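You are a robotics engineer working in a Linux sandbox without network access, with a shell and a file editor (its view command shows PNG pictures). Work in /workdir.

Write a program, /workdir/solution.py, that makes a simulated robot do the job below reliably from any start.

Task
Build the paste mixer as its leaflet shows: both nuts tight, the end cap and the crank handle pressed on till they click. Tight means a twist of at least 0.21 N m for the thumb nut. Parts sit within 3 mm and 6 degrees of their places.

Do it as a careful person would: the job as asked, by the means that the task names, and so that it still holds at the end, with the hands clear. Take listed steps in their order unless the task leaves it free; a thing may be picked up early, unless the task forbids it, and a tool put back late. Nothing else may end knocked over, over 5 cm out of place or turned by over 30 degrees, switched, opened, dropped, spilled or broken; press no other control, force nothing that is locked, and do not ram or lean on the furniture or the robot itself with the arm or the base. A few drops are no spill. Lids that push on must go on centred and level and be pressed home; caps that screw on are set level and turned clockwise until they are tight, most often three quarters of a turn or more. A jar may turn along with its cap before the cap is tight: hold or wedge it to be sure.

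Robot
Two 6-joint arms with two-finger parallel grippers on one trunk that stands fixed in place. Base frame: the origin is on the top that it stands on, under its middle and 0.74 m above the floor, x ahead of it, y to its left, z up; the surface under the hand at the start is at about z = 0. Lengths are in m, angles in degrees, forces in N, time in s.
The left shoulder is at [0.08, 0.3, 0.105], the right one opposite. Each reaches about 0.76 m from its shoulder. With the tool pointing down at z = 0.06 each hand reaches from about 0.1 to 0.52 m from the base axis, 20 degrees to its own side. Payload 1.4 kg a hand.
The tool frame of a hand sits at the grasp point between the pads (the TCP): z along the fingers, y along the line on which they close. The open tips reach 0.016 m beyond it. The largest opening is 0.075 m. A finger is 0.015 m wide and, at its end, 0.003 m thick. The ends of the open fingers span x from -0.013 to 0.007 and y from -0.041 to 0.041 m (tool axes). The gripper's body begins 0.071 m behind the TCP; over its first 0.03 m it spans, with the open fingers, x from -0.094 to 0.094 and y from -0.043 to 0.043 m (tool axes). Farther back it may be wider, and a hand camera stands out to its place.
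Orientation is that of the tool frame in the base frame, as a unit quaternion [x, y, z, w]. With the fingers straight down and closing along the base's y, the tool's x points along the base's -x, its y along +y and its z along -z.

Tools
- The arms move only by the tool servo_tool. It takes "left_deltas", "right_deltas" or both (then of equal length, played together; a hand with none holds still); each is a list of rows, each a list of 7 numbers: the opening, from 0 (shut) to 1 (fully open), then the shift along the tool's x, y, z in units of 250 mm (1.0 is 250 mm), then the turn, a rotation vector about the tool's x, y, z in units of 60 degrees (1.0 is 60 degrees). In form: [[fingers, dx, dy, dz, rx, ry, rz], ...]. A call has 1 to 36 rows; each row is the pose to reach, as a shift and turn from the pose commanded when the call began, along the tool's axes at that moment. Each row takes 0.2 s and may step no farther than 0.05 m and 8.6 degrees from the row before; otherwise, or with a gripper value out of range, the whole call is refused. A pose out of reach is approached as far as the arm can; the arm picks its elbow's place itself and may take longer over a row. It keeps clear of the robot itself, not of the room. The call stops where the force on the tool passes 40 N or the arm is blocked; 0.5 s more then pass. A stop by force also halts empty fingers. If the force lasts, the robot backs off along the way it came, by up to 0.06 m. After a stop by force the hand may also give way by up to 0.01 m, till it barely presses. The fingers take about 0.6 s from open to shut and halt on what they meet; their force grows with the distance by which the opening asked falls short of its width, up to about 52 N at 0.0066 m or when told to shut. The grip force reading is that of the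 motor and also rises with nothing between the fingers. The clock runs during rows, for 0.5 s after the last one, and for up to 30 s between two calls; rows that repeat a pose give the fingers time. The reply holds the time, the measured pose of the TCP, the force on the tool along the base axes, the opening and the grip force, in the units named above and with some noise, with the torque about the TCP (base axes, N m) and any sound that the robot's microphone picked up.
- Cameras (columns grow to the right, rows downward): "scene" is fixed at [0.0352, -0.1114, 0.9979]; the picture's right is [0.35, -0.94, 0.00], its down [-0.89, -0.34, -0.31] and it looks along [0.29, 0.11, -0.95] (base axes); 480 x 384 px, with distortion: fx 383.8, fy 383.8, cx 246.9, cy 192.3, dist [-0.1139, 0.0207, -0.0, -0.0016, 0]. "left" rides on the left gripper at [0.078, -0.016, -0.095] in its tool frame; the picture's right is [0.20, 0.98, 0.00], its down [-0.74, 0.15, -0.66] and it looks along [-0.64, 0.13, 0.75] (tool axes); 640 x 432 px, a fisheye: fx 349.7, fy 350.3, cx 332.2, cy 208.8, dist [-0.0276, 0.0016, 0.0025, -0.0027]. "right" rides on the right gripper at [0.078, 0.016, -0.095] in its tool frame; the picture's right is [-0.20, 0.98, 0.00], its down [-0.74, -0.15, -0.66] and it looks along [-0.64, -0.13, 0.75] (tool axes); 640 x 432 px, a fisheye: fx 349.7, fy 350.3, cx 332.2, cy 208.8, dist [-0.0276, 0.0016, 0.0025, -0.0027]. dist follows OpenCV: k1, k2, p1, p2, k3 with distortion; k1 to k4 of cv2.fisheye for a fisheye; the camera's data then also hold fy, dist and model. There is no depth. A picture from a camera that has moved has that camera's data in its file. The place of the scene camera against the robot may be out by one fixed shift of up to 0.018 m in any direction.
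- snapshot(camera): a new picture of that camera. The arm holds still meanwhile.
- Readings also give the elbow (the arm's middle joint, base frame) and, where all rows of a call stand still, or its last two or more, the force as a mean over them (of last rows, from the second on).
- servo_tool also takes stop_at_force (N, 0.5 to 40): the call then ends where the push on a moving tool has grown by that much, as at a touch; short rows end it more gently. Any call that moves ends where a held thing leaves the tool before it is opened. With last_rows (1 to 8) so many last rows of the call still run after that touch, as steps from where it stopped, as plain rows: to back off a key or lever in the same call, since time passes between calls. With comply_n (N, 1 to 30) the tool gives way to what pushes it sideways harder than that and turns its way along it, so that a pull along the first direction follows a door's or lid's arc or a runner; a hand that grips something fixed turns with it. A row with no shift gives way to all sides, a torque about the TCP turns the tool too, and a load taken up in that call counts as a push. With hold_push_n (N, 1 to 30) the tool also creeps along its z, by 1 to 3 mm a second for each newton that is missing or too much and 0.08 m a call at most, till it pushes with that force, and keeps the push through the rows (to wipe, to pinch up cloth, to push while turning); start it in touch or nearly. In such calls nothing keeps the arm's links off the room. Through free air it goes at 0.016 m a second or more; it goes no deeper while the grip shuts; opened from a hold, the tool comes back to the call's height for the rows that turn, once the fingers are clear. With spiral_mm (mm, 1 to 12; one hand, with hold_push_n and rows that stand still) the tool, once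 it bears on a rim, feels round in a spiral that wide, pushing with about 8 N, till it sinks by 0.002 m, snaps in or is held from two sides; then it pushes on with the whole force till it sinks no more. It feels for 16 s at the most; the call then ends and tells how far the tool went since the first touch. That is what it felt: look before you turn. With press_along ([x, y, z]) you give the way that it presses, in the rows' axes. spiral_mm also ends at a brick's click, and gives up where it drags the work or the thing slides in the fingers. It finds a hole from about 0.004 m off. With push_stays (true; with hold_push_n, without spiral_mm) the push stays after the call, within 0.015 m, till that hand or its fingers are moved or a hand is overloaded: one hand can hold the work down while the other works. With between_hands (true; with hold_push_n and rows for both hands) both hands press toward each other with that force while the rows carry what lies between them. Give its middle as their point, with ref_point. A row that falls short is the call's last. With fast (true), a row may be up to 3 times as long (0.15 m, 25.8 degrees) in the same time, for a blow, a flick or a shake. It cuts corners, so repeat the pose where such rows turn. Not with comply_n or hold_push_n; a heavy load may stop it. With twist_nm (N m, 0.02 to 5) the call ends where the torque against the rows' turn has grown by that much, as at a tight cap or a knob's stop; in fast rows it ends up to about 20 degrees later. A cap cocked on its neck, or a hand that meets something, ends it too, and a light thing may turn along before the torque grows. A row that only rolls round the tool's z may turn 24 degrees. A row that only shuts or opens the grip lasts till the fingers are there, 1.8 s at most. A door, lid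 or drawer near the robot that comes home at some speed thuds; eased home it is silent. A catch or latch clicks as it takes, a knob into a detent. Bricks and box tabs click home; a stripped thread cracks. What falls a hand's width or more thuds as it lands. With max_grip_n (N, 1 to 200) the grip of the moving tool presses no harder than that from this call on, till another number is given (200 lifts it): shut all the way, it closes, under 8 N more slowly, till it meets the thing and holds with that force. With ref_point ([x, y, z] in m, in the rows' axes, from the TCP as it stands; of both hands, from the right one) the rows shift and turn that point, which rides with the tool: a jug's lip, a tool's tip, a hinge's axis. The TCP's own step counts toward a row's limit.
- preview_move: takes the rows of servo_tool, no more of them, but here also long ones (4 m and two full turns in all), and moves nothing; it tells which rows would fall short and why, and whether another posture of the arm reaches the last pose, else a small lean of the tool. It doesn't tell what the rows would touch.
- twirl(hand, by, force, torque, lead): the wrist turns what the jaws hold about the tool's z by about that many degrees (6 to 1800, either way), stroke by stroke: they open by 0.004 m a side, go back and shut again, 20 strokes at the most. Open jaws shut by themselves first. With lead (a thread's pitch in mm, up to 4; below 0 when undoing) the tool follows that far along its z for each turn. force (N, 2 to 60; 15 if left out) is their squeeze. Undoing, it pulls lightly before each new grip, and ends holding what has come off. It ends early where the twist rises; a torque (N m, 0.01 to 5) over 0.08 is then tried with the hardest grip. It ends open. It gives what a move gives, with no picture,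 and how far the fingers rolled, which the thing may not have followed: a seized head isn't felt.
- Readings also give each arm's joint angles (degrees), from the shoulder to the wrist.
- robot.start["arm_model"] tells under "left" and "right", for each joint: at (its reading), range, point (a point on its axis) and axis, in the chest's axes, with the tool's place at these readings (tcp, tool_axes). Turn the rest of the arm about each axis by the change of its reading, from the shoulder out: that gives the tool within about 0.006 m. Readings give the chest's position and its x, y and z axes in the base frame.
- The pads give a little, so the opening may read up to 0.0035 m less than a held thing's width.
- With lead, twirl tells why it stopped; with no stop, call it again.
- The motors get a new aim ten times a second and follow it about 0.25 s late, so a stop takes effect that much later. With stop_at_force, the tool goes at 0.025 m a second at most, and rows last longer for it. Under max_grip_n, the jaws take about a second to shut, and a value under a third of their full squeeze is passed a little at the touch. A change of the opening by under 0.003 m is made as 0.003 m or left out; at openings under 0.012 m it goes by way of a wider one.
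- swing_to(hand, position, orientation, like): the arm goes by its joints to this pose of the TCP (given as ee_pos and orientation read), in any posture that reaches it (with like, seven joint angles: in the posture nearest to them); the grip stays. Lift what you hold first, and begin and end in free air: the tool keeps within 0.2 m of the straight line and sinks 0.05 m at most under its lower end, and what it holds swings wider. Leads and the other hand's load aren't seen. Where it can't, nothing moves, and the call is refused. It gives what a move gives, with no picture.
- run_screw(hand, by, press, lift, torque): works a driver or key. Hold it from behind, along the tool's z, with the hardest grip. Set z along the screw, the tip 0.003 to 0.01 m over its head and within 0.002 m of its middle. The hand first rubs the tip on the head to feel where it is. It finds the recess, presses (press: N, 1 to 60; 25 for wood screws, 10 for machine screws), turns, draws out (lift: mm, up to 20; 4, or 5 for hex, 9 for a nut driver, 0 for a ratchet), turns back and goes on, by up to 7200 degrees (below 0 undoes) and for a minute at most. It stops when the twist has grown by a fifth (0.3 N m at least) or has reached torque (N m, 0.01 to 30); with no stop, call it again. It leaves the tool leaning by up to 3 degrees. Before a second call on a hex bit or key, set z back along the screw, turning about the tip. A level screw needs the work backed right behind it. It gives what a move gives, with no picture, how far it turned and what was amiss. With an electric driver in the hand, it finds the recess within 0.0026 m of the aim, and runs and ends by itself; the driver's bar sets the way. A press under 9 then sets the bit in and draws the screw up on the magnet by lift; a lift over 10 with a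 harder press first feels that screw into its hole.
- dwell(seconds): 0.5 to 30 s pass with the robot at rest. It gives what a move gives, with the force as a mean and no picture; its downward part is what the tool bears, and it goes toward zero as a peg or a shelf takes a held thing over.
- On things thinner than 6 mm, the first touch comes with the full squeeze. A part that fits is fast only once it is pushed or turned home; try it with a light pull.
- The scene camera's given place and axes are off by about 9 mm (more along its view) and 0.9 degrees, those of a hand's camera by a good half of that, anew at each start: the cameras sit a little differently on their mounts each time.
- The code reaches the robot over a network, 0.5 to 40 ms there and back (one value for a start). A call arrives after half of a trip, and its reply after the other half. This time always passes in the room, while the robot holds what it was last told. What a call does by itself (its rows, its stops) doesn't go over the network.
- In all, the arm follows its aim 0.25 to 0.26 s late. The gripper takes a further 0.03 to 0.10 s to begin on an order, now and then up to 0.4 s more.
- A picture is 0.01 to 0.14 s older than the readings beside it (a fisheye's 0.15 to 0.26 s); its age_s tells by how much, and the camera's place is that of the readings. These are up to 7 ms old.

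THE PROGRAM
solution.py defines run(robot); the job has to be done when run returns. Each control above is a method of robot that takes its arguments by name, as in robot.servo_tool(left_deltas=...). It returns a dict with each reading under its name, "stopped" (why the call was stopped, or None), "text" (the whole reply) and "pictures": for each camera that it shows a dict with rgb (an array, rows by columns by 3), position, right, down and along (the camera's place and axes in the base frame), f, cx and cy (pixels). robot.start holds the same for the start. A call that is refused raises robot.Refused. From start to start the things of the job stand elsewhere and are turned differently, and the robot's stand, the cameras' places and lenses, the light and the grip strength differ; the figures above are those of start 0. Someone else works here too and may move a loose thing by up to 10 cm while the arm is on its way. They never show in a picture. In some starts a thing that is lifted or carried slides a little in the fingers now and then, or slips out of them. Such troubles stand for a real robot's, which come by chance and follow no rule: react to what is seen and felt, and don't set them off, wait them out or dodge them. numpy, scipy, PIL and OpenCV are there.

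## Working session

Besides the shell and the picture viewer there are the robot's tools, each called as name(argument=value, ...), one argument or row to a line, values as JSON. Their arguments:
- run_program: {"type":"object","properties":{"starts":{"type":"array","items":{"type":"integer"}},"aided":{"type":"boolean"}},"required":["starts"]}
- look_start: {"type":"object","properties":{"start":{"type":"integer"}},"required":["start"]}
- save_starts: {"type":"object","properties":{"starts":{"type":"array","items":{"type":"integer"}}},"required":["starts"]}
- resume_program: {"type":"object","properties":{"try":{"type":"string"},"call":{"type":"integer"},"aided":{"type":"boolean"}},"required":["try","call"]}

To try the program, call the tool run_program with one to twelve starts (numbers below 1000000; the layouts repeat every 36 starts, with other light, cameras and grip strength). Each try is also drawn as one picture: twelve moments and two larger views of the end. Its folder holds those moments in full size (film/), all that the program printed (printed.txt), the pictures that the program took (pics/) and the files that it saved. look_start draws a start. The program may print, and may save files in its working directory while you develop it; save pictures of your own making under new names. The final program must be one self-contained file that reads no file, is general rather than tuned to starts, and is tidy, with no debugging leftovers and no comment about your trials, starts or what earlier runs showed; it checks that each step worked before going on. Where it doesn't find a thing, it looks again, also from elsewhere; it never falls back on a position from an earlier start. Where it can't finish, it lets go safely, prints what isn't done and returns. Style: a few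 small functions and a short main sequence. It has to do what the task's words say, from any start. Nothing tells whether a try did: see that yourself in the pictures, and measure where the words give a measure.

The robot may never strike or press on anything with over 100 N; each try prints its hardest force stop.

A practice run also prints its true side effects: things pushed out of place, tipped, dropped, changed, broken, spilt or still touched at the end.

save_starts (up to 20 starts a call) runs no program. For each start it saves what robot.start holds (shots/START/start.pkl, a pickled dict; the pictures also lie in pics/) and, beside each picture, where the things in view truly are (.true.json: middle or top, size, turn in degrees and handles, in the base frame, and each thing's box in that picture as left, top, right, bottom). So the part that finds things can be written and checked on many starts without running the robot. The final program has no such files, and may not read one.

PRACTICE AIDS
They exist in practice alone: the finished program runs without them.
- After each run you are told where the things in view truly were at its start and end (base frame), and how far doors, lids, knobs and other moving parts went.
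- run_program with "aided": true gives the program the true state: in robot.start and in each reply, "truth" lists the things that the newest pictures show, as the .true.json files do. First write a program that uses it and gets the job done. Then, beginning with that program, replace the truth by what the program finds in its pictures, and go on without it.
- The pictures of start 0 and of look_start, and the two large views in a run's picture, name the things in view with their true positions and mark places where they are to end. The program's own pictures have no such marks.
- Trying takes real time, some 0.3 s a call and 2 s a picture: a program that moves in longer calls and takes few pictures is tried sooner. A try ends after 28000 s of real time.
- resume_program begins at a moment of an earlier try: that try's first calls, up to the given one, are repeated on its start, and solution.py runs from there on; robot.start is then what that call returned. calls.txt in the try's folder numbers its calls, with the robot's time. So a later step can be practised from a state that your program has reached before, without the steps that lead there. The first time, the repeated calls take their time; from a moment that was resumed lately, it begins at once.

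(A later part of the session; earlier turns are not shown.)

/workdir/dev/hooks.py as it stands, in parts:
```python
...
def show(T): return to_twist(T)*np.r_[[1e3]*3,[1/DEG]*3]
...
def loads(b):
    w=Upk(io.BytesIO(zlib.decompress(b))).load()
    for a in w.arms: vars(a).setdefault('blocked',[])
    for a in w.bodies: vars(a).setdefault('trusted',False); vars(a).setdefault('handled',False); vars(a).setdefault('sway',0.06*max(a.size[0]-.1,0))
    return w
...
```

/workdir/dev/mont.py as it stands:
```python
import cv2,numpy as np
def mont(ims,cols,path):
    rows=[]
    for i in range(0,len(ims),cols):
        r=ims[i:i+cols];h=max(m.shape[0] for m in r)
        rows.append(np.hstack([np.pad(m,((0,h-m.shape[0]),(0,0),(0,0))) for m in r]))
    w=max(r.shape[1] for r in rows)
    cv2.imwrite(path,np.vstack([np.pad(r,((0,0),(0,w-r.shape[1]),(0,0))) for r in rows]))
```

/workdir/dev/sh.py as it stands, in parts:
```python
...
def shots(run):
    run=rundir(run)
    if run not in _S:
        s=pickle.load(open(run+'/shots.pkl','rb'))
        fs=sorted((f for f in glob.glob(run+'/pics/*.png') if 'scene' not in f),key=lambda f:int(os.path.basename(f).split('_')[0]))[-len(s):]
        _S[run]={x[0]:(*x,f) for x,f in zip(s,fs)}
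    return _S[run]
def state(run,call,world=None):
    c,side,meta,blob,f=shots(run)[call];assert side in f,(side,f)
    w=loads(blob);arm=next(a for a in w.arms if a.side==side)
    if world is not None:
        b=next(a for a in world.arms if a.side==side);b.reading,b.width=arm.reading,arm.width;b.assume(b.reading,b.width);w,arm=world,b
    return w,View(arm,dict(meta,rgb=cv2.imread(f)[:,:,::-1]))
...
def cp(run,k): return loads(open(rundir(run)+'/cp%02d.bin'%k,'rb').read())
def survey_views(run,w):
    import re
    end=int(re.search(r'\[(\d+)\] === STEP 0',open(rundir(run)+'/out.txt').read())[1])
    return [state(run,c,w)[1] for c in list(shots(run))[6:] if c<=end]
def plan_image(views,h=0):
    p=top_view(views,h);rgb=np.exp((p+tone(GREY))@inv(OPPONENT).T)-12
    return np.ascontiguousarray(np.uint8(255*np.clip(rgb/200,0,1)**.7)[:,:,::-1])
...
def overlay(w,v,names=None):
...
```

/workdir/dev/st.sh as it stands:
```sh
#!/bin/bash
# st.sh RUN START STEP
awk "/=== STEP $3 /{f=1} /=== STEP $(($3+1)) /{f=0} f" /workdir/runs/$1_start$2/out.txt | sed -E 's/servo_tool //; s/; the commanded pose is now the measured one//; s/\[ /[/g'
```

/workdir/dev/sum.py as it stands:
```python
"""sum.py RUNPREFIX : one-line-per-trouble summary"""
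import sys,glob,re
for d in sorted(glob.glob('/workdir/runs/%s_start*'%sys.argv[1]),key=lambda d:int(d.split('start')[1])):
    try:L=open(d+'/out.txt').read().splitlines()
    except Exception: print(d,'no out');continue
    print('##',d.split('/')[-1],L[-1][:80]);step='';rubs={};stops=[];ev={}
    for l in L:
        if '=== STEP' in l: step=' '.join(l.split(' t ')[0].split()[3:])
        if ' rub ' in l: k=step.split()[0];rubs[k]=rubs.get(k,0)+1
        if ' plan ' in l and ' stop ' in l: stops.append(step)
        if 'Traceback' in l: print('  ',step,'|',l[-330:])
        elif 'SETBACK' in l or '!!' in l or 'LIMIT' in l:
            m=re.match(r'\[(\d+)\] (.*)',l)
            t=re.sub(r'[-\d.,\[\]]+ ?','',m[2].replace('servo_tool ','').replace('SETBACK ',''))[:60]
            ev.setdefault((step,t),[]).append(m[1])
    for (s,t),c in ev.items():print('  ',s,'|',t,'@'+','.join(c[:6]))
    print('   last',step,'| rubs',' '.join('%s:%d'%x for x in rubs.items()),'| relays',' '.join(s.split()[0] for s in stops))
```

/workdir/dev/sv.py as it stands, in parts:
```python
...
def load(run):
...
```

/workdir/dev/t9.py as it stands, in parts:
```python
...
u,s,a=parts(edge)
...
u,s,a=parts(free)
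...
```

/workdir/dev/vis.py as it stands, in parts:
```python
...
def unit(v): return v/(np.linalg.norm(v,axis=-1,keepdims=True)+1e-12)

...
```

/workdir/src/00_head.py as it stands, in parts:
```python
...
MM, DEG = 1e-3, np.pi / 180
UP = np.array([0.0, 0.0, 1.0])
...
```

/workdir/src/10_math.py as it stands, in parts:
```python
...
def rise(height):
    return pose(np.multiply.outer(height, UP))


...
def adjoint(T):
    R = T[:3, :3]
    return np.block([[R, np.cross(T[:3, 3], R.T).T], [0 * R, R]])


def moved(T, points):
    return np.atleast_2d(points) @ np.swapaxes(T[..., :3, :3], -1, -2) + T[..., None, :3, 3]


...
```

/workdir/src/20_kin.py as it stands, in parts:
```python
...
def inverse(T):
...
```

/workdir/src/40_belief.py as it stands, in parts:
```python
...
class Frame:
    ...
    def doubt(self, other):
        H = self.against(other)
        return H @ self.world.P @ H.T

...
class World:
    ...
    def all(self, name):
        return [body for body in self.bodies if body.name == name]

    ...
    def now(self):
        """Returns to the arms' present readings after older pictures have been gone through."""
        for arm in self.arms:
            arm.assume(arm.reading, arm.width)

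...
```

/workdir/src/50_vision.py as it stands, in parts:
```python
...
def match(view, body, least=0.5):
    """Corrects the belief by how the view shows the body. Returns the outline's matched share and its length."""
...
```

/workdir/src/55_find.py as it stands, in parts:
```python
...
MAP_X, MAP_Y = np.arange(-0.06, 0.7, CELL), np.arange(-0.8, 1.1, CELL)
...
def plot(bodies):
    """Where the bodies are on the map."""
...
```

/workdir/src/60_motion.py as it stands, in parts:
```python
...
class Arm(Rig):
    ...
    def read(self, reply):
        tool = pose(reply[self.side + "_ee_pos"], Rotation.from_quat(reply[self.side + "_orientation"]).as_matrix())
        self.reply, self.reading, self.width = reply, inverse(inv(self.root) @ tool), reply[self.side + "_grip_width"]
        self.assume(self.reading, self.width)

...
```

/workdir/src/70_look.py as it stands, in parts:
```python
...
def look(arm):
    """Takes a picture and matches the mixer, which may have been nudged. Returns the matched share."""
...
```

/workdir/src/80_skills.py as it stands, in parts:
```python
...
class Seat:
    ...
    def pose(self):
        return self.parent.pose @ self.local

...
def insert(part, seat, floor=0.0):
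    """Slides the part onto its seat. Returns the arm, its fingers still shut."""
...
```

```bash
cd /workdir; python3 dev/sum.py 050 | grep -v "heard''" | cut -c1-170; (dev/st.sh 050 357 3; dev/st.sh 050 357 4; dev/st.sh 050 357 5) | cut -c1-170 | grep -v " rub " | head -90
```

```text
## 050_start324 [1101] END t 1282 real 1877 cpu 83
   13 nut | !! stopped in row (left hand): the held thing left the tool; @772,774
   last 19 bowl | rubs 16:2 17:2 | relays 6 15
## 050_start331 [1135] END t 1309 real 1970 cpu 84
   7 drive gear | the drive gear was not where it had been seen @474
   14 nut | !! stopped in row (right hand): the held thing left the tool @889,891,893,898,900,902
   last 19 bowl | rubs 1:4 8:2 | relays 15 17
## 050_start336 [1195] END t 1396 real 2176 cpu 97
   7 drive gear | the drive gear was not where it had been seen @496
   14 nut | the nut was not where it had been seen @849
   last 19 bowl | rubs 6:1 17:20 | relays 5 15
## 050_start339 [1172] END t 1307 real 1982 cpu 85
   last 19 bowl | rubs 0:6 1:11 12:4 17:2 | relays 5 6 15
## 050_start348 [1216] END t 1358 real 2225 cpu 82
   9 small gear | the small gear cannot reach its place in this grip @582
   16 cap | the cap was not where it had been seen @1019
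   last 19 bowl | rubs 0:26 8:3 12:11 16:3 17:30 | relays 
## 050_start350 [1188] END t 1366 real 2188 cpu 90
   7 drive gear | the drive gear was not where it had been seen @477
   last 19 bowl | rubs 3:1 17:21 | relays 15 17
## 050_start352 [1389] END t 1562 real 2551 cpu 108
   9 small gear | the small gear was not where it had been seen @605
   12 cover | !! stopped in row (left hand): the held thing left the tool; @865
   12 cover | stopped in row (left hand): the held thing left the tool; th @865
   13 nut | !! stopped in row (left hand): the held thing left the tool; @996,998,1006,1008,1010,1012
   last 19 bowl | rubs 5:25 6:1 9:71 12:2 | relays 5 15 17
## 050_start354 [1137] END t 1321 real 1893 cpu 80
   4 bush | the bush was not where it had been seen @391
   last 19 bowl | rubs 1:1 12:3 | relays 15
## 050_start355 [1159] END t 1267 real 1880 cpu 78
   last 19 bowl | rubs 3:1 5:1 9:3 17:1 | relays 5 15
## 050_start356 [1134] END t 1266 real 2059 cpu 83
   last 19 bowl | rubs 0:10 12:15 | relays 17
## 050_start357 [1464] END t 1847 real 1896 cpu 202
   4 bush | the bush cannot reach its place in this grip @338
   6 beater | the beater does not go down @590
   6 beater | the mixer was not where it had been seen @645,707,772,833,889,953
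   6 beater | the beater is nowhere to be seen @1168,1319,1463
   last 6 beater | rubs 1:1 4:2 6:40 | relays 5
## 050_start359 [1175] END t 1399 real 1258 cpu 113
   7 drive gear | the drive gear was not where it had been seen @524
   9 small gear | no free way for the arm @641,641,641,641,688
   9 small gear | the small gear is nowhere to be seen @790,886,982,1081,1174
   last 9 small gear | rubs 0:1 1:3 5:2 6:1 | relays 5 6
[286] === STEP 3 deck t 339 real 453 cpu 38
[286] plan deck left cost 2.3 2 tilt 21 aside 0
[290] seen 0.98
[293] seen 0.97
[298] gripped deck width 53.8 off [-1. -0. -1.9] | err [-2. -1.8 1.1] tilt 0/0 dyaw 1
[301] held 0.99 [-0.1 -0. -0.8 0.1 0. -0. ] w 53.8 mixer 1.00 | err [-1.9 -2.1 2. ] tilt 1/1 dyaw -0
[305] held 0.93 [0.1 -0. -0. 0. -0. -0. ] w 53.8 mixer 1.00 | err [-0.5 0. 1.6] tilt 1/1 dyaw -0
[310] held 0.95 [0. -0. -0. -0. 0. -0.] w 53.8 mixer 1.00 | err [-1. 0.4 1.9] tilt 1/1 dyaw 0
[311] lined up [-1.1 -0.8 55.9]
[317] sunk [0. 0.2 0.7] twist 0 [3.1, -1.7, 8.5] | err [-1. 0.1 0.7] tilt 0/0 dyaw 0
[321] FITTED deck 0.96 [-0.1 -0.3 0.9 0.6 -0.1 -0.1] | err [-1.1 -0.4 0.9] tilt 1/0 dyaw -0
[321] === STEP 4 bush t 373 real 494 cpu 40
[321] plan bush right cost 2.5 2 tilt 23 aside 0
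[326] seen 0.88
[329] seen 0.95
[335] gripped bush width 16.8 off [-0.3 0.2 -0.6] | err [0.3 2.8 -0.1] tilt 0/0
[338] held 0.93 [0.4 -0.2 -0.2 0.4 -1.4 -0.2] w 16.8 mixer 0.91 | err [0.4 2.4 0.5] tilt 1/1
[338] SETBACK the bush cannot reach its place in this grip
[359] locate bush 0.9 (array([488.5, -234.2, -0. ]), False)
[368] locate bush 0.89 (array([488.1, -233.9, 0. ]), False)
[368] plan bush right cost 2.4 2 tilt 27 aside 0
[372] seen 0.93
[375] seen 1.01
[381] gripped bush width 16.6 off [-0.7 -0.2 -0.5] | err [1.8 3.5 -0.4] tilt 0/0
[384] held 1.05 [0.2 -0.2 -0.4 0.3 -1.2 -0.2] w 16.6 mixer 1.00 | err [3. 3.2 -0.1] tilt 1/1
[388] held 0.97 [0. 0.1 0.1 0. -0.1 0. ] w 16.6 mixer 0.77 | err [0.9 0.3 0.2] tilt 0/2
[392] held 0.98 [0. 0. -0.1 -0. 0.1 0. ] w 16.6 mixer 0.51 | err [0.7 1.5 0.8] tilt 1/2
[398] lined up [-0.3 -0.2 23.7]
[400] sunk [0.2 -0.6 17. ] twist 0 [1.6, 1.9, 4.4] | err [0.1 1.1 -0.6] tilt 1/1
[404] sunk [-0. -1.3 0. ] twist 0 [2.7, 2.5, 4.6] | err [0.8 1.5 0.4] tilt 1/1
[408] FITTED bush 0.93 [-0.2 -0.6 0.4 -0.2 -0.6 0.1] | err [0.5 0.8 0.8] tilt 1/0
[408] === STEP 5 beater t 456 real 590 cpu 45
[408] plan beater right cost 8.2 stop 21 tilt 79 aside -0
[412] seen 0.92
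[415] seen 0.87
[422] gripped beater width 6.9 off [-0.5 0.1 0.2] | err [0.5 0.8 -1. ] tilt 83/83 dyaw 1
[425] held 0.84 [-0.5 -0.2 -0.3 -0. -0.4 -0.5] w 6.9 mixer 0.88 | err [0.3 0.2 -0.9] tilt 82/83 dyaw -3
[437] plan beater left cost 2.3 2 tilt 41 aside 0
[442] seen 1.00
[445] seen 1.00
[453] gripped beater width 6.9 off [3. -0.1 1.5] | err [-0.2 1.2 -0.4] tilt 83/85 dyaw 1
[456] held 0.94 [-0.7 0. 0.4 0.2 -0.5 0.3] w 6.9 mixer 1.00 | err [0.9 1.2 1. ] tilt 82/83 dyaw -0
[460] held 0.99 [0.1 -0. -0. 0.1 -0.2 0.2] w 6.9 mixer 0.73 | err [-1.1 0.9 1. ] tilt 0/1 dyaw -0
[467] held 0.99 [0.1 0. 0. 0.1 -0.2 0.1] w 6.9 mixer 0.90 | err [-0.7 0.9 0.6] tilt 0/1 dyaw -0
[471] lined up [0.2 -0.1 59.6]
[482] sunk [1.3 -1.4 1.4] twist 0 [-0.2, -0.8, 1.8] | err [-0.8 1.5 1.1] tilt 1/1 dyaw -0
[486] square ['0.39', '0.21', '0.08', '0.15', '0.05', '0.22']
[486] FITTED beater 0.96 [0.7 -1.7 0.2 -0.6 -0.4 -0.2] | err [0.7 1.2 -0.1] tilt 1/0 dyaw -0
```

```bash
cd /workdir && dev/st.sh 050 357 6 | cut -c1-170 | grep -v " rub " | head -70
```

```text
[486] === STEP 6 beater t 542 real 669 cpu 51
[486] plan beater right cost 7.9 13 tilt 75 aside 0
[491] seen 0.90
[494] seen 0.92
[499] gripped beater width 6.9 off [0.2 0.3 -1.9] | err [2. 1.2 -2.2] tilt 83/83 dyaw 1
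[502] held 0.94 [-0.4 -0.4 -0.6 0.1 -0.1 -0.1] w 6.9 mixer 1.00 | err [1.9 1.4 -2. ] tilt 83/84 dyaw 1
[506] held 0.85 [0.1 -0.1 -0.1 -0. -0.5 0.1] w 6.9 mixer 1.00 | err [-2.1 3.2 -0. ] tilt 1/1 dyaw -0
[511] held 0.81 [0.1 -0. -0.2 0. -0.3 0. ] w 6.9 mixer 1.00 | err [-1.7 3.7 0.7] tilt 1/1 dyaw 0
[512] lined up [-0. 0.5 59.9]
[525] sunk [2.9 0.2 6.2] twist 0 [0.0, -0.1, 1.3] | err [-2. 4. 0.] tilt 1/0 dyaw -0
[538] held 0.87 [0.3 -0. 0.1 0. 0.8 0.1] w 6.9 mixer 0.66 | err [-2.3 3.3 -0.1] tilt 1/1 dyaw 1
[543] sunk [1.4 1.5 5.5] twist 0 [-0.3, -0.6, 2.5] | err [-2. 3.3 -0.7] tilt 1/1 dyaw -0
[556] held 0.90 [0.2 0. 0. -0. 1. -0. ] w 6.9 mixer 0.61 | err [-1.2 2.7 -0.2] tilt 1/0 dyaw -0
[562] sunk [2. 0.5 5.5] twist 0 [0.0, -1.2, 1.2] | err [-1.7 2.5 -0.7] tilt 1/2 dyaw -0
[575] held 0.92 [0.2 -0. -0. -0.1 0.3 0. ] w 6.9 mixer 0.64 | err [-1. 2.7 -0.2] tilt 0/1 dyaw 1
[580] sunk [1.6 0.6 5.6] twist 0 [0.0, 0.4, 0.9] | err [-0.6 3.1 -0.6] tilt 1/2 dyaw -0
[590] SETBACK the beater does not go down
[592] !! None [('heard', 'thud')]
[606] locate beater 0.93 (array([263.1, -333. , 7.3]), True)
[615] locate beater 0.79 (array([262.7, -333.2, 7.7]), True)
[615] plan beater right cost 6.1 6 tilt 65 aside 0
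[619] seen 0.94
[622] seen 0.88
[627] gripped beater width 9.7 off [0.3 -0.7 -1.5] | err [0.9 0.8 -0.9] tilt 83/81 dyaw -10
[630] held 0.92 [-0.2 -0.4 -0.6 0.2 -1.2 -0.6] w 9.7 mixer 1.00 | err [2.8 1.4 -0.4] tilt 81/81 dyaw -10
[635] held 0.83 [0. -0.1 -0.1 0.1 -0.3 0.1] w 9.7 mixer 0.00 | err [-1. 2.1 0.6] tilt 1/0 dyaw -3
[645] base [0.8 0.9 0.8]
[645] SETBACK the mixer was not where it had been seen
[666] locate beater 0.94 (array([204.1, -256.2, 7.4]), True)
[675] locate beater 0.73 (array([203.4, -257.6, 7.7]), True)
[675] plan beater right cost 4.6 2 tilt 57 aside 0
[679] seen 0.96
[682] seen 0.92
[687] gripped beater width 6.7 off [0.1 -0.1 -0.5] | err [1.1 2. -3. ] tilt 83/81 dyaw -0
[690] held 0.79 [0.4 -0.5 -0.3 0.2 -1.8 -0.4] w 6.7 mixer 1.00 | err [1.9 1.3 -3.5] tilt 81/80 dyaw -0
[694] held 0.84 [-0. -0.1 -0.2 -0. -0.3 0. ] w 6.7 mixer 0.00 | err [-3.3 2.5 -0.5] tilt 1/1 dyaw -0
[707] base [0.8 0.9 0.8 0.8]
[707] SETBACK the mixer was not where it had been seen
[728] locate beater 0.93 (array([190.7, -309.5, 7.8]), True)
[737] locate beater 0.83 (array([190. , -307.5, 8. ]), True)
[737] plan beater right cost 4.0 2 tilt 52 aside 0
[741] seen 0.93
[744] seen 0.85
[750] gripped beater width 6.9 off [0.1 0.2 -0. ] | err [2.6 2.2 -0.1] tilt 83/83 dyaw 1
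[753] held 0.92 [-0.1 -0.2 0. 0. 0.8 -0. ] w 6.9 mixer 1.00 | err [2.6 2.3 0.2] tilt 84/83 dyaw -0
[757] held 0.84 [-0.1 -0. 0.1 0. 0. -0.1] w 6.9 mixer 0.01 | err [-0.5 0.6 -0.5] tilt 1/1 dyaw -0
[772] base [0.9 0.8 0.9 0.9]
[772] SETBACK the mixer was not where it had been seen
[793] locate beater 0.93 (array([105.3, -71.4, 8. ]), True)
[802] locate beater 0.88 (array([104.5, -70.8, 8.1]), True)
[802] plan beater left cost 4.3 2 tilt 49 aside 0
[807] seen 0.92
[810] seen 0.86
[815] gripped beater width 6.9 off [0. -0.2 -1.2] | err [0.4 -1.8 -0.7] tilt 84/83 dyaw 1
[818] held 0.90 [0. 0.1 -0.3 0.1 0.1 -0.2] w 6.9 mixer 1.00 | err [0.6 -1.5 -0.4] tilt 84/83 dyaw 5
[822] held 0.93 [0. 0.1 -0.1 0. 0.2 -0.1] w 6.9 mixer 0.04 | err [-1.6 3.3 -0.6] tilt 0/0 dyaw 1
[833] base [0.8 0.8 0.9]
[833] SETBACK the mixer was not where it had been seen
[848] locate beater 0.86 (array([181.5, 287.2, 7.9]), True)
[857] locate beater 0.89 (array([181.1, 287.3, 8.8]), True)
[857] plan beater left cost 3.1 2 tilt 46 aside 0
[861] seen 0.94
[864] seen 0.87
[869] gripped beater width 6.9 off [-0.4 -0.9 -0.8] | err [-1. 0.1 0.5] tilt 84/84 dyaw -0
[872] held 0.89 [-0.1 0. -0. 0. 0.6 -0.1] w 6.9 mixer 0.66 | err [-0.7 -1.7 0.3] tilt 85/84 dyaw 0
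[876] held 0.90 [-0. 0. 0. 0. 0.3 -0. ] w 6.9 mixer 0.02 | err [-2.2 0.5 -0.3] tilt 1/1 dyaw -0
[889] base [0.8 0.9 0.8 0.9]
[889] SETBACK the mixer was not where it had been seen
[909] locate beater 0.99 (array([188.4, 447.1, 8.3]), True)
[918] locate beater 0.83 (array([188.5, 447.3, 8.7]), True)
```

View /workdir/runs/050_start357/film.png

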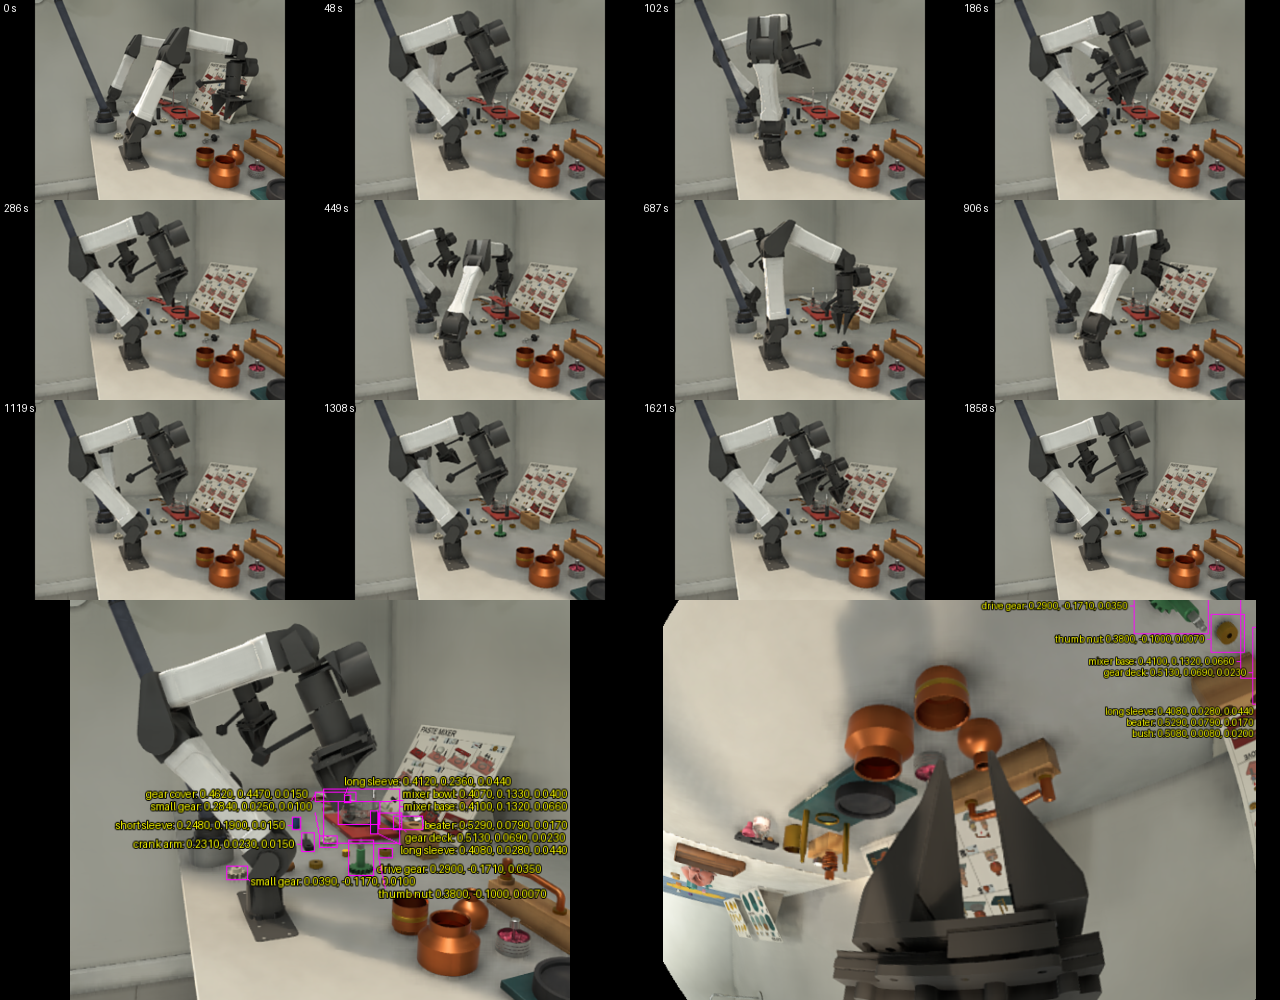

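```bash
cd /workdir && dev/st.sh 050 357 6 | cut -c1-170 | grep  -E " rub |sunk" | head -44 | awk '{printf "%s %s %s %s | ", $2,$3,$4,$5; if (NR%11==0) print ""}'; echo; dev/st.sh 050 352 5 | cut -c1-150 | grep -E " rub |sunk|plan|lined"; python3 dev/sh.py 050_start357 2 432 511 575
```

```text
sunk [2.9 0.2 6.2] | rub [1.6 1.9 6.3 | rub [0.8 -1.5 5.4 | rub [0.9 2.8 5.9 | rub [0.3 3.2 5.2 | rub [0.4 -0.6 5.4 | rub [0.5 3.9 5.2 | rub [0.6 -1.7 5.4 | rub [0.4 3.1 5.6 | rub [0.3 0.8 5.3 | rub [0.4 0.8 5.4 | 
sunk [1.4 1.5 5.5] | rub [1.4 2.4 5.5 | rub [0.2 -2.8 4.9 | rub [-0.1 0.9 5.6 | rub [-0.5 1.9 5.2 | rub [-0.1 -4. 5.1 | rub [-0.6 0.9 5.4 | rub [-0.3 -8.1 5.2 | rub [-0.4 0.5 5.5 | rub [-0.6 -1.4 4.8 | rub [-0. -1.3 5.7 | 
sunk [2. 0.5 5.5] | rub [1.8 0.4 5.4 | rub [0.9 -1.5 5.1 | rub [1.1 2.3 5.2 | rub [0.7 2.8 5. | rub [1.6 -5.9 5.7 | rub [0.4 2.7 5.2 | rub [1.1 -12.3 5.3 | rub [-0.4 9.3 5.5 | rub [-1.1 4.4 5.2 | rub [-0.3 2.8 5.1 | 
sunk [1.6 0.6 5.6] | rub [1.3 3.2 5.4 | rub [-0.1 -2.1 4.9 | rub [-0.1 2.2 5.2 | rub [-0.5 3.2 5.2 | rub [0.2 -2.1 5. | rub [-0.4 0.6 4.7 | rub [-0.1 -3.9 5.1 | rub [-0.6 1.2 5.1 | rub [-0.6 -1.3 4.7 | rub [-0.5 -1.6 5. | 

[354] plan beater right cost 10.5 stop 30 tilt 102 aside 0
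[383] plan beater right cost 2.9 2 tilt 46 aside 0
[411] lined up [-0.3 0.2 58. ]
[418] sunk [4.9 -0.4 30.8] twist 0 [1.2, 1.0, 0.4] | err [-4.2 2.8 -1.6] tilt 1/1 dyaw 0
[419] rub [4.3 2.1 29.6 0.1 -0.9 0.4]
[420] rub [3.5 -3. 29.1 -0.5 -0.5 -0.2]
[421] rub [3.9 1.7 28.9 -0.1 -0.4 0.3]
[422] rub [3.8 1.7 28. -0. -0.5 0.4]
[428] sunk [3.3 -0.3 4.4] twist 0 [0.7, 1.4, 0.5] | err [-4. 3.9 -2. ] tilt 1/0 dyaw -1
[429] rub [1.2 3. 4.8 0.5 -0.4 0.6]
[430] rub [0.3 -0.2 3.9 0.1 -0.2 -0.2]
[431] rub [-0.3 2.1 4.2 0.2 -0.2 0.2]
[432] rub [-1.5 2.6 3.8 0.1 0.1 0.3]
[433] rub [-1.4 -0.2 4.2 0. 0.2 -0.2]
[434] rub [-1.9 0.9 3.7 0.2 0.1 0. ]
[435] rub [-1.5 0.6 4.1 0.1 0.1 -0. ]
[436] rub [-1.5 1. 3.8 0.2 0.1 0. ]
[437] rub [-1.4 1.2 3.9 0.1 0.1 -0. ]
[438] rub [-1.1 2.7 4.6 -0. 0.1 0.2]
[448] sunk [4. -1.1 4.9] twist 0 [1.0, 0.6, 0.8] | err [-4.3 3.8 -1.4] tilt 1/1 dyaw 0
[449] rub [3.4 4.1 4.3 0.2 -0.6 0.7]
[450] rub [0.4 -0.9 4.5 0. -0.1 -0.1]
[451] rub [1.6 2.2 4.5 0.1 -0.4 0.6]
[452] rub [-0.4 1.4 4.3 0.2 -0. 0.3]
[453] rub [-0.8 0.2 4.4 0.2 0. 0. ]
[454] rub [-1.8 1.6 4. 0.3 0.4 0.3]
[455] rub [-1.3 -0.6 4.1 -0.1 0.3 -0. ]
[456] rub [-1.4 1. 4.2 0.3 0.2 0.1]
[457] rub [-1.4 0.5 4.3 0.2 0.3 0. ]
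[458] rub [-1. 0.7 4.5 0.2 0. 0.1]
[469] sunk [4.5 -1.4 4. ] twist 0 [1.6, 1.1, 1.1] | err [-3.4 3.4 -1.2] tilt 1/1 dyaw 0
[470] rub [4.3 2.2 1.8 0.2 -0.5 0.4]
[471] sunk [5.2 -1.4 -1. ] twist 0 [-2.3, -0.1, -0.8] | err [-3. 4. -1.2] tilt 1/1 dyaw 0
```

View /workdir/view/m.png

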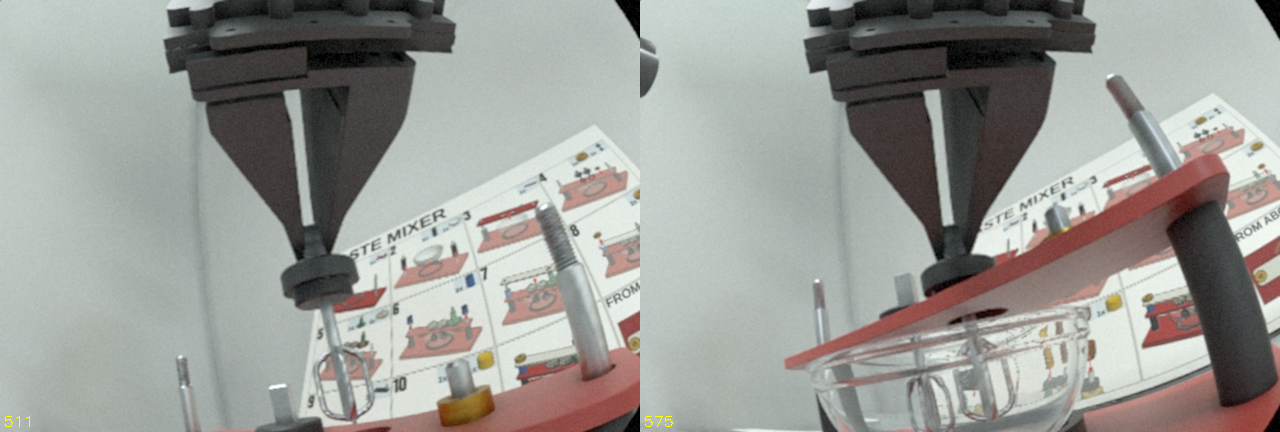

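```bash
cd /workdir && cat > dev/le.py <<'E'
import sys,re,glob,numpy as np
R=[]
for d in sorted(glob.glob('/workdir/runs/04[0-8]_*')+glob.glob('/workdir/runs/05*')):
    try:L=open(d+'/out.txt').read().splitlines()
    except Exception: continue
    plan=None;held=None
    for i,l in enumerate(L):
        m=re.match(r'\[(\d+)\] plan ([a-z ]+) (left|right) cost ([\d.]+).* tilt (\d+)',l)
        if m: plan=m
        m=re.match(r'\[(\d+)\] held .*mixer ([\d.]+) \| err \[(.*?)\]',l)
        if m: held=m
        if 'lined up' in l and plan and held:
            rubs=0
            for k in L[i+1:]:
                if 'FITTED' in k or 'SETBACK' in k: break
                rubs+=' rub ' in k
            R.append((plan[2],d[-12:],held[1],plan[3],float(plan[4]),int(plan[5]),float(held[2]),np.array(held[3].split(),float),rubs,'SETBACK' in k))
for n in sorted(set(r[0] for r in R)):
    e=[np.hypot(*r[7][:2]) for r in R if r[0]==n];u=[r[8] for r in R if r[0]==n]
    print(n,len(e),np.round(np.percentile(e,[50,90,97,100]),1),'rubs',np.percentile(u,[50,90,97,100]).round(),'fail',sum(r[9] for r in R if r[0]==n))
for r in sorted((r for r in R if r[0]==sys.argv[1]),key=lambda r:-np.hypot(*r[7][:2]))[:16]:print(*r[1:])
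E
python3 dev/le.py beater
```

```text
beater 94 [0.9 2.6 3.8 5.6] rubs [ 0.  4. 28. 47.] fail 2
bowl 47 [1.9 2.8 3.  3.2] rubs [0. 0. 0. 0.] fail 0
bush 47 [0.8 1.5 1.7 2.1] rubs [0. 0. 2. 2.] fail 0
cap 43 [1.  2.  2.3 4.9] rubs [0. 1. 3. 5.] fail 0
cover 44 [0.9 1.7 2.  2.1] rubs [ 0.  8. 11. 15.] fail 0
crank 43 [1.  1.9 2.3 4.9] rubs [ 0.  4. 21. 44.] fail 0
deck 47 [1.  1.9 2.1 2.1] rubs [0. 0. 3. 4.] fail 0
drive gear 45 [0.6 1.2 1.7 2.9] rubs [0. 0. 0. 0.] fail 0
handle 44 [1.  2.1 2.9 4.9] rubs [ 0. 17. 30. 40.] fail 1
long sleeve 94 [1.  1.9 2.2 2.9] rubs [ 0.  7. 18. 26.] fail 0
nut 88 [  1.2 231.3 341.9 363.2] rubs [0. 0. 0. 2.] fail 0
short sleeve 88 [0.8 1.5 1.8 2.6] rubs [0. 0. 0. 1.] fail 0
small gear 89 [0.8 1.5 2.4 3.1] rubs [ 0.  4. 19. 72.] fail 0
045_start160 448 right 9.0 78 1.0 [-4.2  3.7  0.9] 47 True
050_start352 409 right 2.9 46 0.94 [-4.3  2.8 -1.3] 25 False
050_start357 511 right 7.9 75 1.0 [-1.7  3.7  0.7] 40 True
043_start128 406 right 3.7 46 0.96 [-3.   2.3 -1.7] 0 False
045_start153 401 right 2.5 44 0.9 [ 0.2 -3.3  0.1] 4 False
045_start130 438 right 3.2 46 0.98 [-0.4  3.1 -0.6] 10 False
043_start193 480 right 4.0 51 0.83 [-2.1  2.3 -1. ] 0 False
045_start237 458 right 8.5 47 0.68 [ 1.1  2.6 -0.8] 0 False
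/048_start65 459 right 4.2 51 0.54 [-0.2  2.7 -0.4] 0 False
050_start331 398 right 8.2 76 1.0 [-0.4  2.6 -0. ] 0 False
050_start352 502 right 4.5 55 1.0 [-1.6  2.  -0.1] 1 False
045_start160 577 right 5.1 59 0.95 [-1.1  2.3 -0.6] 0 False
050_start336 464 right 9.1 60 0.92 [-0.9  2.2 -0.5] 1 False
043_start224 469 right 6.1 62 0.88 [-1.   2.  -0.9] 1 False
/048_start28 484 right 4.4 56 0.87 [-1.   2.  -0.7] 4 False
/048_start61 374 right 8.2 73 1.0 [-1.4  1.5 -0.3] 10 False
```

```bash
cd /workdir && cat > /tmp/v.py <<'E'
import sys,re;sys.path.insert(0,'/workdir/dev')
from sh import *
ims=[]
for r,c in (('050_start352',409),('043_start128',406),('045_start153',401),('045_start130',438)):
    w,v=state(r,c);v.arm.snap=lambda:v;look(v.arm);b=v.arm.load;match(v,b)
    d=w.all('deck')[0];C=b.doubt(d);R=(inv(d.pose)@b.pose)[:3,:3]
    A=adjoint(inv(rise(.05)));C=A@C@A.T
    print(r,'sight',(inv(d.pose)@v.arm.camera.pose)[:3,2],'eye',(inv(d.pose)@v.arm.camera.pose)[:3,3],'sd',np.sqrt(np.diag(R@C[:3,:3]@R.T))/MM,'deck',show(d.local))
    ims.append(overlay(w,v))
mont(ims,2,'/workdir/view/m.png')
E
python3 /tmp/v.py
```

```text
050_start352 sight [-0.79  0.61 -0.02] eye [ 0.09 -0.08  0.1 ] sd [1.19 0.76 0.5 ] deck [ 0.65  0.21 72.18  0.18 -0.25  0.03]
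043_start128 sight [-0.79  0.6  -0.08] eye [ 0.08 -0.08  0.1 ] sd [1.23 0.71 0.49] deck [ 0.55  0.24 72.12  0.03 -0.08  0.1 ]
  jolt base 0.43 -> 0.90
  jolt base 0.90 -> 0.90
045_start153 sight [-0.12 -0.04 -0.99] eye [-0.01 -0.02  0.21] sd [0.66 0.74 1.  ] deck [ 0.06 -0.28 72.42  0.15 -0.01 -0.03]
045_start130 sight [-0.13  0.99 -0.04] eye [ 0.04 -0.13  0.1 ] sd [0.34 0.97 0.32] deck [ 0.48 -0.02 72.51 -0.01  0.01  0.06]
```

View /workdir/view/m.png

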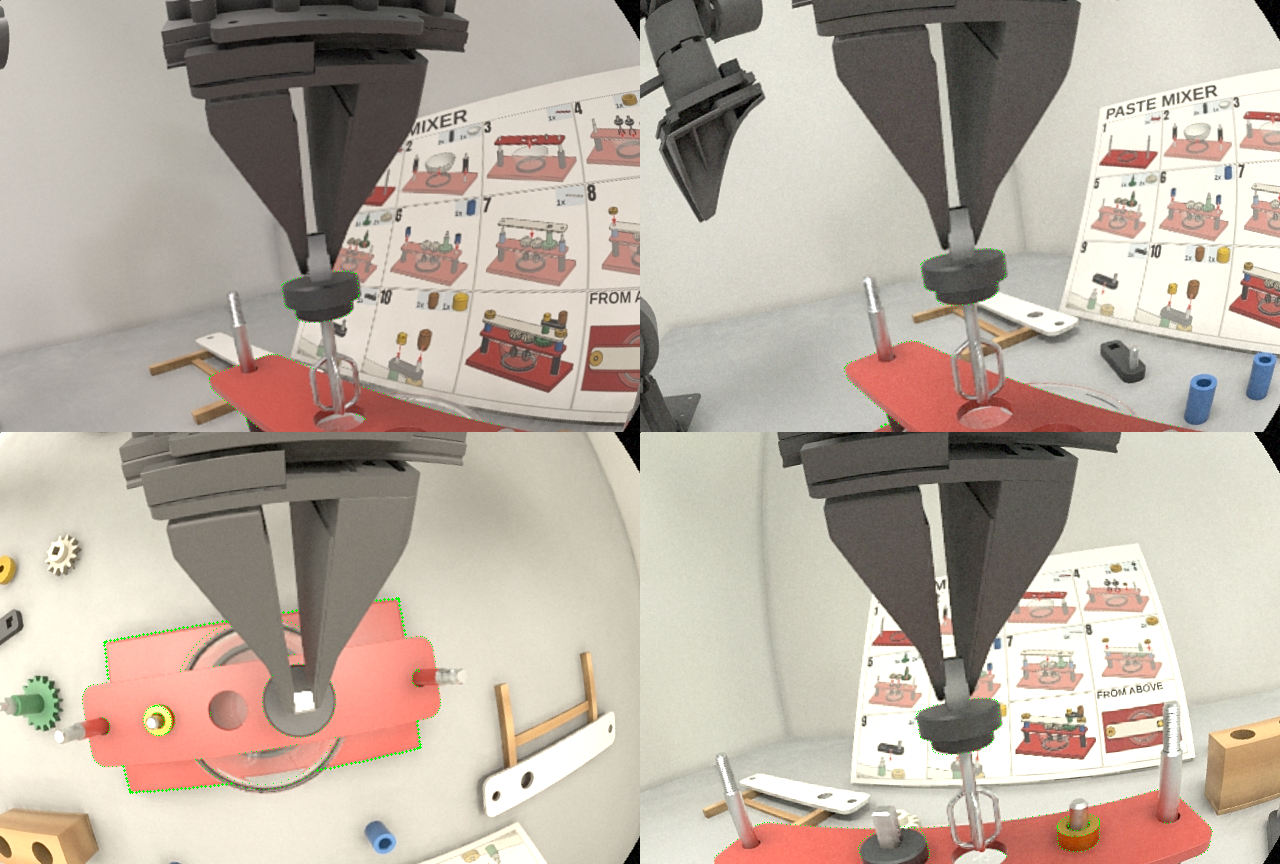

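```bash
cd /workdir && cat > dev/le2.py <<'E'
import sys,re;sys.path.insert(0,'/workdir/dev')
from sh import *
import sh
R=[]
for d in sorted(glob.glob('/workdir/runs/04[0-8]_*')+glob.glob('/workdir/runs/05*')):
    try:L=open(d+'/out.txt').read().splitlines();S={x[0]:x for x in pickle.load(open(d+'/shots.pkl','rb'))}
    except Exception: continue
    plan=None;held=None
    for i,l in enumerate(L):
        m=re.match(r'\[(\d+)\] held .*mixer ([\d.]+) \| err \[(.*?)\]',l)
        if m: held=m
        if 'lined up' in l and held and int(held[1]) in S:
            rubs=0
            for k in L[i+1:]:
                if 'FITTED' in k or 'SETBACK' in k: break
                rubs+=' rub ' in k
            c,side,_,blob=S[int(held[1])];w=loads(blob);a=[a for a in w.arms if a.side==side][0];B=inv(w.all('base')[0].pose)
            s=unit(moved(B,a.load.centre)[0]-(B@a.camera.pose)[:3,3]);h=unit(s*[1,1,0]);e=np.array(held[3].split(),float)
            if norm(e)<20:R.append((a.load.name,d[-12:],c,side,s[2],e@h,e@np.cross(UP,h),e[2],rubs,'SETBACK' in k))
pickle.dump(R,open('/tmp/le2.pkl','wb'))
for n in sorted(set(r[0] for r in R)):
  for lo,hi in ((-1,-.85),(-.85,-.5),(-.5,1)):
    A=np.array([r[5:9] for r in R if r[0]==n and lo<=r[4]<hi])
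    if len(A):print(n,hi,len(A),'mean',A.mean(0),'sd',A.std(0)[:3])
for r in sorted(R,key=lambda r:-r[8])[:24]:print(*r[:4],np.array(r[4:8]),*r[8:])
E
python3 dev/le2.py
```

```text
beater -0.85 61 mean [0.18 0.18 0.72 0.77] sd [0.7  0.75 0.83]
beater 1 33 mean [ 1.82 -0.01 -0.2   5.73] sd [1.35 0.65 0.58]
bowl -0.5 47 mean [0.1  0.3  0.25 0.  ] sd [0.81 1.86 1.95]
bush -0.85 1 mean [ 0.35  1.16 -0.2   0.  ] sd [0. 0. 0.]
bush -0.5 45 mean [-0.07 -0.05  0.46  0.09] sd [0.71 0.56 0.56]
bush 1 1 mean [-0.38 -1.74  0.3   2.  ] sd [0. 0. 0.]
cap -0.5 1 mean [-1.23 -0.55  0.2   0.  ] sd [0. 0. 0.]
cap 1 2 mean [ 1.8  -1.27  0.7   1.  ] sd [0. 0. 0.]
cover -0.85 11 mean [-1.03  0.29  1.75  2.82] sd [0.61 0.56 0.42]
cover -0.5 17 mean [0.27 0.04 0.97 0.29] sd [0.94 0.42 0.53]
cover 1 16 mean [-0.07  0.02  0.94  2.38] sd [0.7  0.41 0.37]
crank -0.85 22 mean [-0.56  0.13  0.52  3.36] sd [0.75 0.5  0.49]
crank -0.5 44 mean [0.51 0.06 0.11 1.73] sd [1.29 0.68 0.48]
crank 1 56 mean [ 0.91 -0.24  0.57  2.64] sd [0.76 0.74 1.5 ]
deck -0.5 34 mean [-0.78 -0.02  1.69  0.35] sd [0.63 0.56 0.53]
deck 1 13 mean [-0.72  0.09  1.18  0.  ] sd [0.83 0.77 0.63]
drive gear -0.5 39 mean [-0.01  0.05 -0.15  0.  ] sd [0.52 0.51 0.35]
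drive gear 1 6 mean [ 0.41 -0.85  0.27  0.  ] sd [0.54 0.98 0.16]
handle -0.85 3 mean [-0.2  -0.25  1.77  0.  ] sd [0.73 1.   0.68]
handle 1 2 mean [-1.35 -1.24  1.2  10.5 ] sd [0.75 1.13 0.  ]
long sleeve -0.85 17 mean [-0.58 -0.28 -0.12  0.12] sd [0.44 0.41 0.42]
long sleeve -0.5 16 mean [0.42 0.31 0.51 0.81] sd [0.77 0.85 0.55]
long sleeve 1 61 mean [0.63 0.01 0.36 2.93] sd [0.76 0.97 0.51]
nut -0.85 6 mean [ 0.55 -0.29  0.1   0.  ] sd [0.64 0.3  0.81]
nut -0.5 43 mean [0.14 0.03 0.52 0.05] sd [0.67 0.58 0.47]
nut 1 5 mean [-0.91 -0.63  0.3   0.2 ] sd [1.15 0.63 0.97]
short sleeve -0.85 4 mean [-0.67  0.25 -0.35  0.  ] sd [0.62 0.35 0.54]
short sleeve -0.5 78 mean [-0.4  -0.04  0.68  0.  ] sd [0.67 0.64 0.45]
short sleeve 1 6 mean [ 0.13 -0.44  0.27  0.17] sd [0.64 0.27 0.39]
small gear -0.85 7 mean [-0.09  0.33  0.43  1.29] sd [0.6  0.9  0.48]
small gear -0.5 68 mean [ 0.14 -0.    0.38  0.66] sd [0.68 0.6  0.5 ]
small gear 1 14 mean [ 0.6  -0.09  0.2  13.64] sd [1.19 0.91 0.72]
small gear /048_start28 628 right [-0.42  0.24  0.45  0.5 ] 72 False
small gear 050_start352 631 right [-0.28  0.55  0.66  0.5 ] 71 False
beater 045_start160 448 right [0.2  5.49 1.11 0.9 ] 47 True
crank 045_start129 1098 left [-0.46  0.04 -0.41 11.1 ] 44 False
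beater /048_start69 458 right [ 0.02  2.04  0.23 -0.1 ] 42 False
crank 043_start198 905 left [-0.95 -0.42 -0.04  0.  ] 40 True
beater 050_start357 511 right [ 0.15  3.98 -0.85  0.7 ] 40 True
crank 045_start180 983 left [-0.42  0.69 -1.08  0.7 ] 30 False
crank 050_start348 991 left [-0.64  0.08  1.71  0.1 ] 30 False
crank /048_start28 1187 left [-0.46  1.04  1.51  0.6 ] 27 False
long sleeve 050_start348 152 left [-0.37  1.63  0.02  0.6 ] 26 False
beater 050_start352 409 right [-0.34  5.11  0.46 -1.3 ] 25 False
long sleeve 045_start144 198 left [-0.42  1.69 -0.21  0.8 ] 24 False
handle 050_start350 1082 left [-0.15 -2.09 -2.36  1.2 ] 21 False
small gear 043_start221 656 right [-0.71 -0.24  0.44  1.1 ] 20 False
long sleeve 043_start254 197 right [-0.45  0.99 -1.51 -0.9 ] 20 False
crank 050_start336 1007 left [-0.32  1.44  0.24  0.4 ] 20 False
small gear 045_start129 715 right [-0.45  2.62  0.67 -0.9 ] 19 False
long sleeve 043_start221 130 right [-0.42  1.86 -0.44  0.6 ] 17 False
cover 050_start356 684 left [-0.19 -0.15 -0.69  1.2 ] 15 False
long sleeve 045_start180 140 left [-0.51  2.23  1.51  0.4 ] 12 False
long sleeve 050_start339 213 right [-0.4   0.12  0.27  1.1 ] 11 False
cover 050_start348 758 left [-0.16 -1.12 -0.06  0.7 ] 11 False
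small gear 043_start198 571 left [-0.83  0.13  0.85  0.4 ] 10 False
```

```bash
cd /workdir && dev/st.sh 050 359 9 | cut -c1-170 | head -20; grep -n "locate small" runs/050_start359/out.txt | head -3; cat > /tmp/v.py <<'E'
import sys,re;sys.path.insert(0,'/workdir/dev')
from sh import *
r='050_start359';w=cp(r,9);V=survey_views(r,w);w.now()
im=plan_image(V,.01)
m=plot([b for b in w.all('obstacle')]);cv2.drawContours(im,cv2.findContours(np.uint8(m),cv2.RETR_LIST,cv2.CHAIN_APPROX_NONE)[0],-1,(0,255,255))
print('wall',w.wall.pose[:3,3],MAP_Y[w.area][[0,-1]])
cv2.imwrite('/workdir/view/m.png',cv2.resize(im,None,fx=1.6,fy=1.6))
for a in w.arms:print(a.side,a.reading/DEG,inverse(a.aim)/DEG)
E
python3 /tmp/v.py
```

```text
[604] === STEP 9 small gear t 648 real 703 cpu 57
[613] locate small gear 0.08 (array([505.3, -353.4, -0. ]), False)
[641] SETBACK no free way for the arm
[641] SETBACK no free way for the arm
[641] SETBACK no free way for the arm
[641] SETBACK no free way for the arm
[651] locate small gear 0.0 (array([505.3, -353.4, -0. ]), False)
[660] locate small gear 0.0 (array([505.3, -353.4, -0. ]), False)
[688] SETBACK no free way for the arm
[699] locate small gear 0.0 (array([505.3, -353.4, -0. ]), False)
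[708] locate small gear 0.0 (array([505.3, -353.4, -0. ]), False)
[790] locate small gear 0.0 (array([505.3, -353.4, -0. ]), False)
[790] SETBACK the small gear is nowhere to be seen
[799] locate small gear 0.04 (array([517.8, -373.2, -0. ]), False)
[808] locate small gear 0.0 (array([517.8, -373.2, -0. ]), False)
[886] locate small gear 0.0 (array([517.8, -373.2, -0. ]), False)
[886] SETBACK the small gear is nowhere to be seen
[895] locate small gear 0.0 (array([517.8, -373.2, -0. ]), False)
[904] locate small gear 0.0 (array([517.8, -373.2, -0. ]), False)
[982] locate small gear 0.0 (array([517.8, -373.2, -0. ]), False)
21:[99] locate small gear 0.79 (array([ 250.6, -396.3, 0. ]), False)
22:[99] locate small gear 0.0 (array([0., 0., 0.]), False)
177:[613] locate small gear 0.08 (array([ 505.3, -353.4, -0. ]), False)
wall [0.3  0.42 0.  ] [-0.7  0.4]
left [-59.85  11.95  70.45  79.56 -24.98  90.05] [ 10. -40. 112.  84.   0.   0.]
right [  64.46  -14.55   94.66   83.37   20.21 -100.45] [ 22.99  14.04  82.37  78.32  -5.93 -45.01]
```

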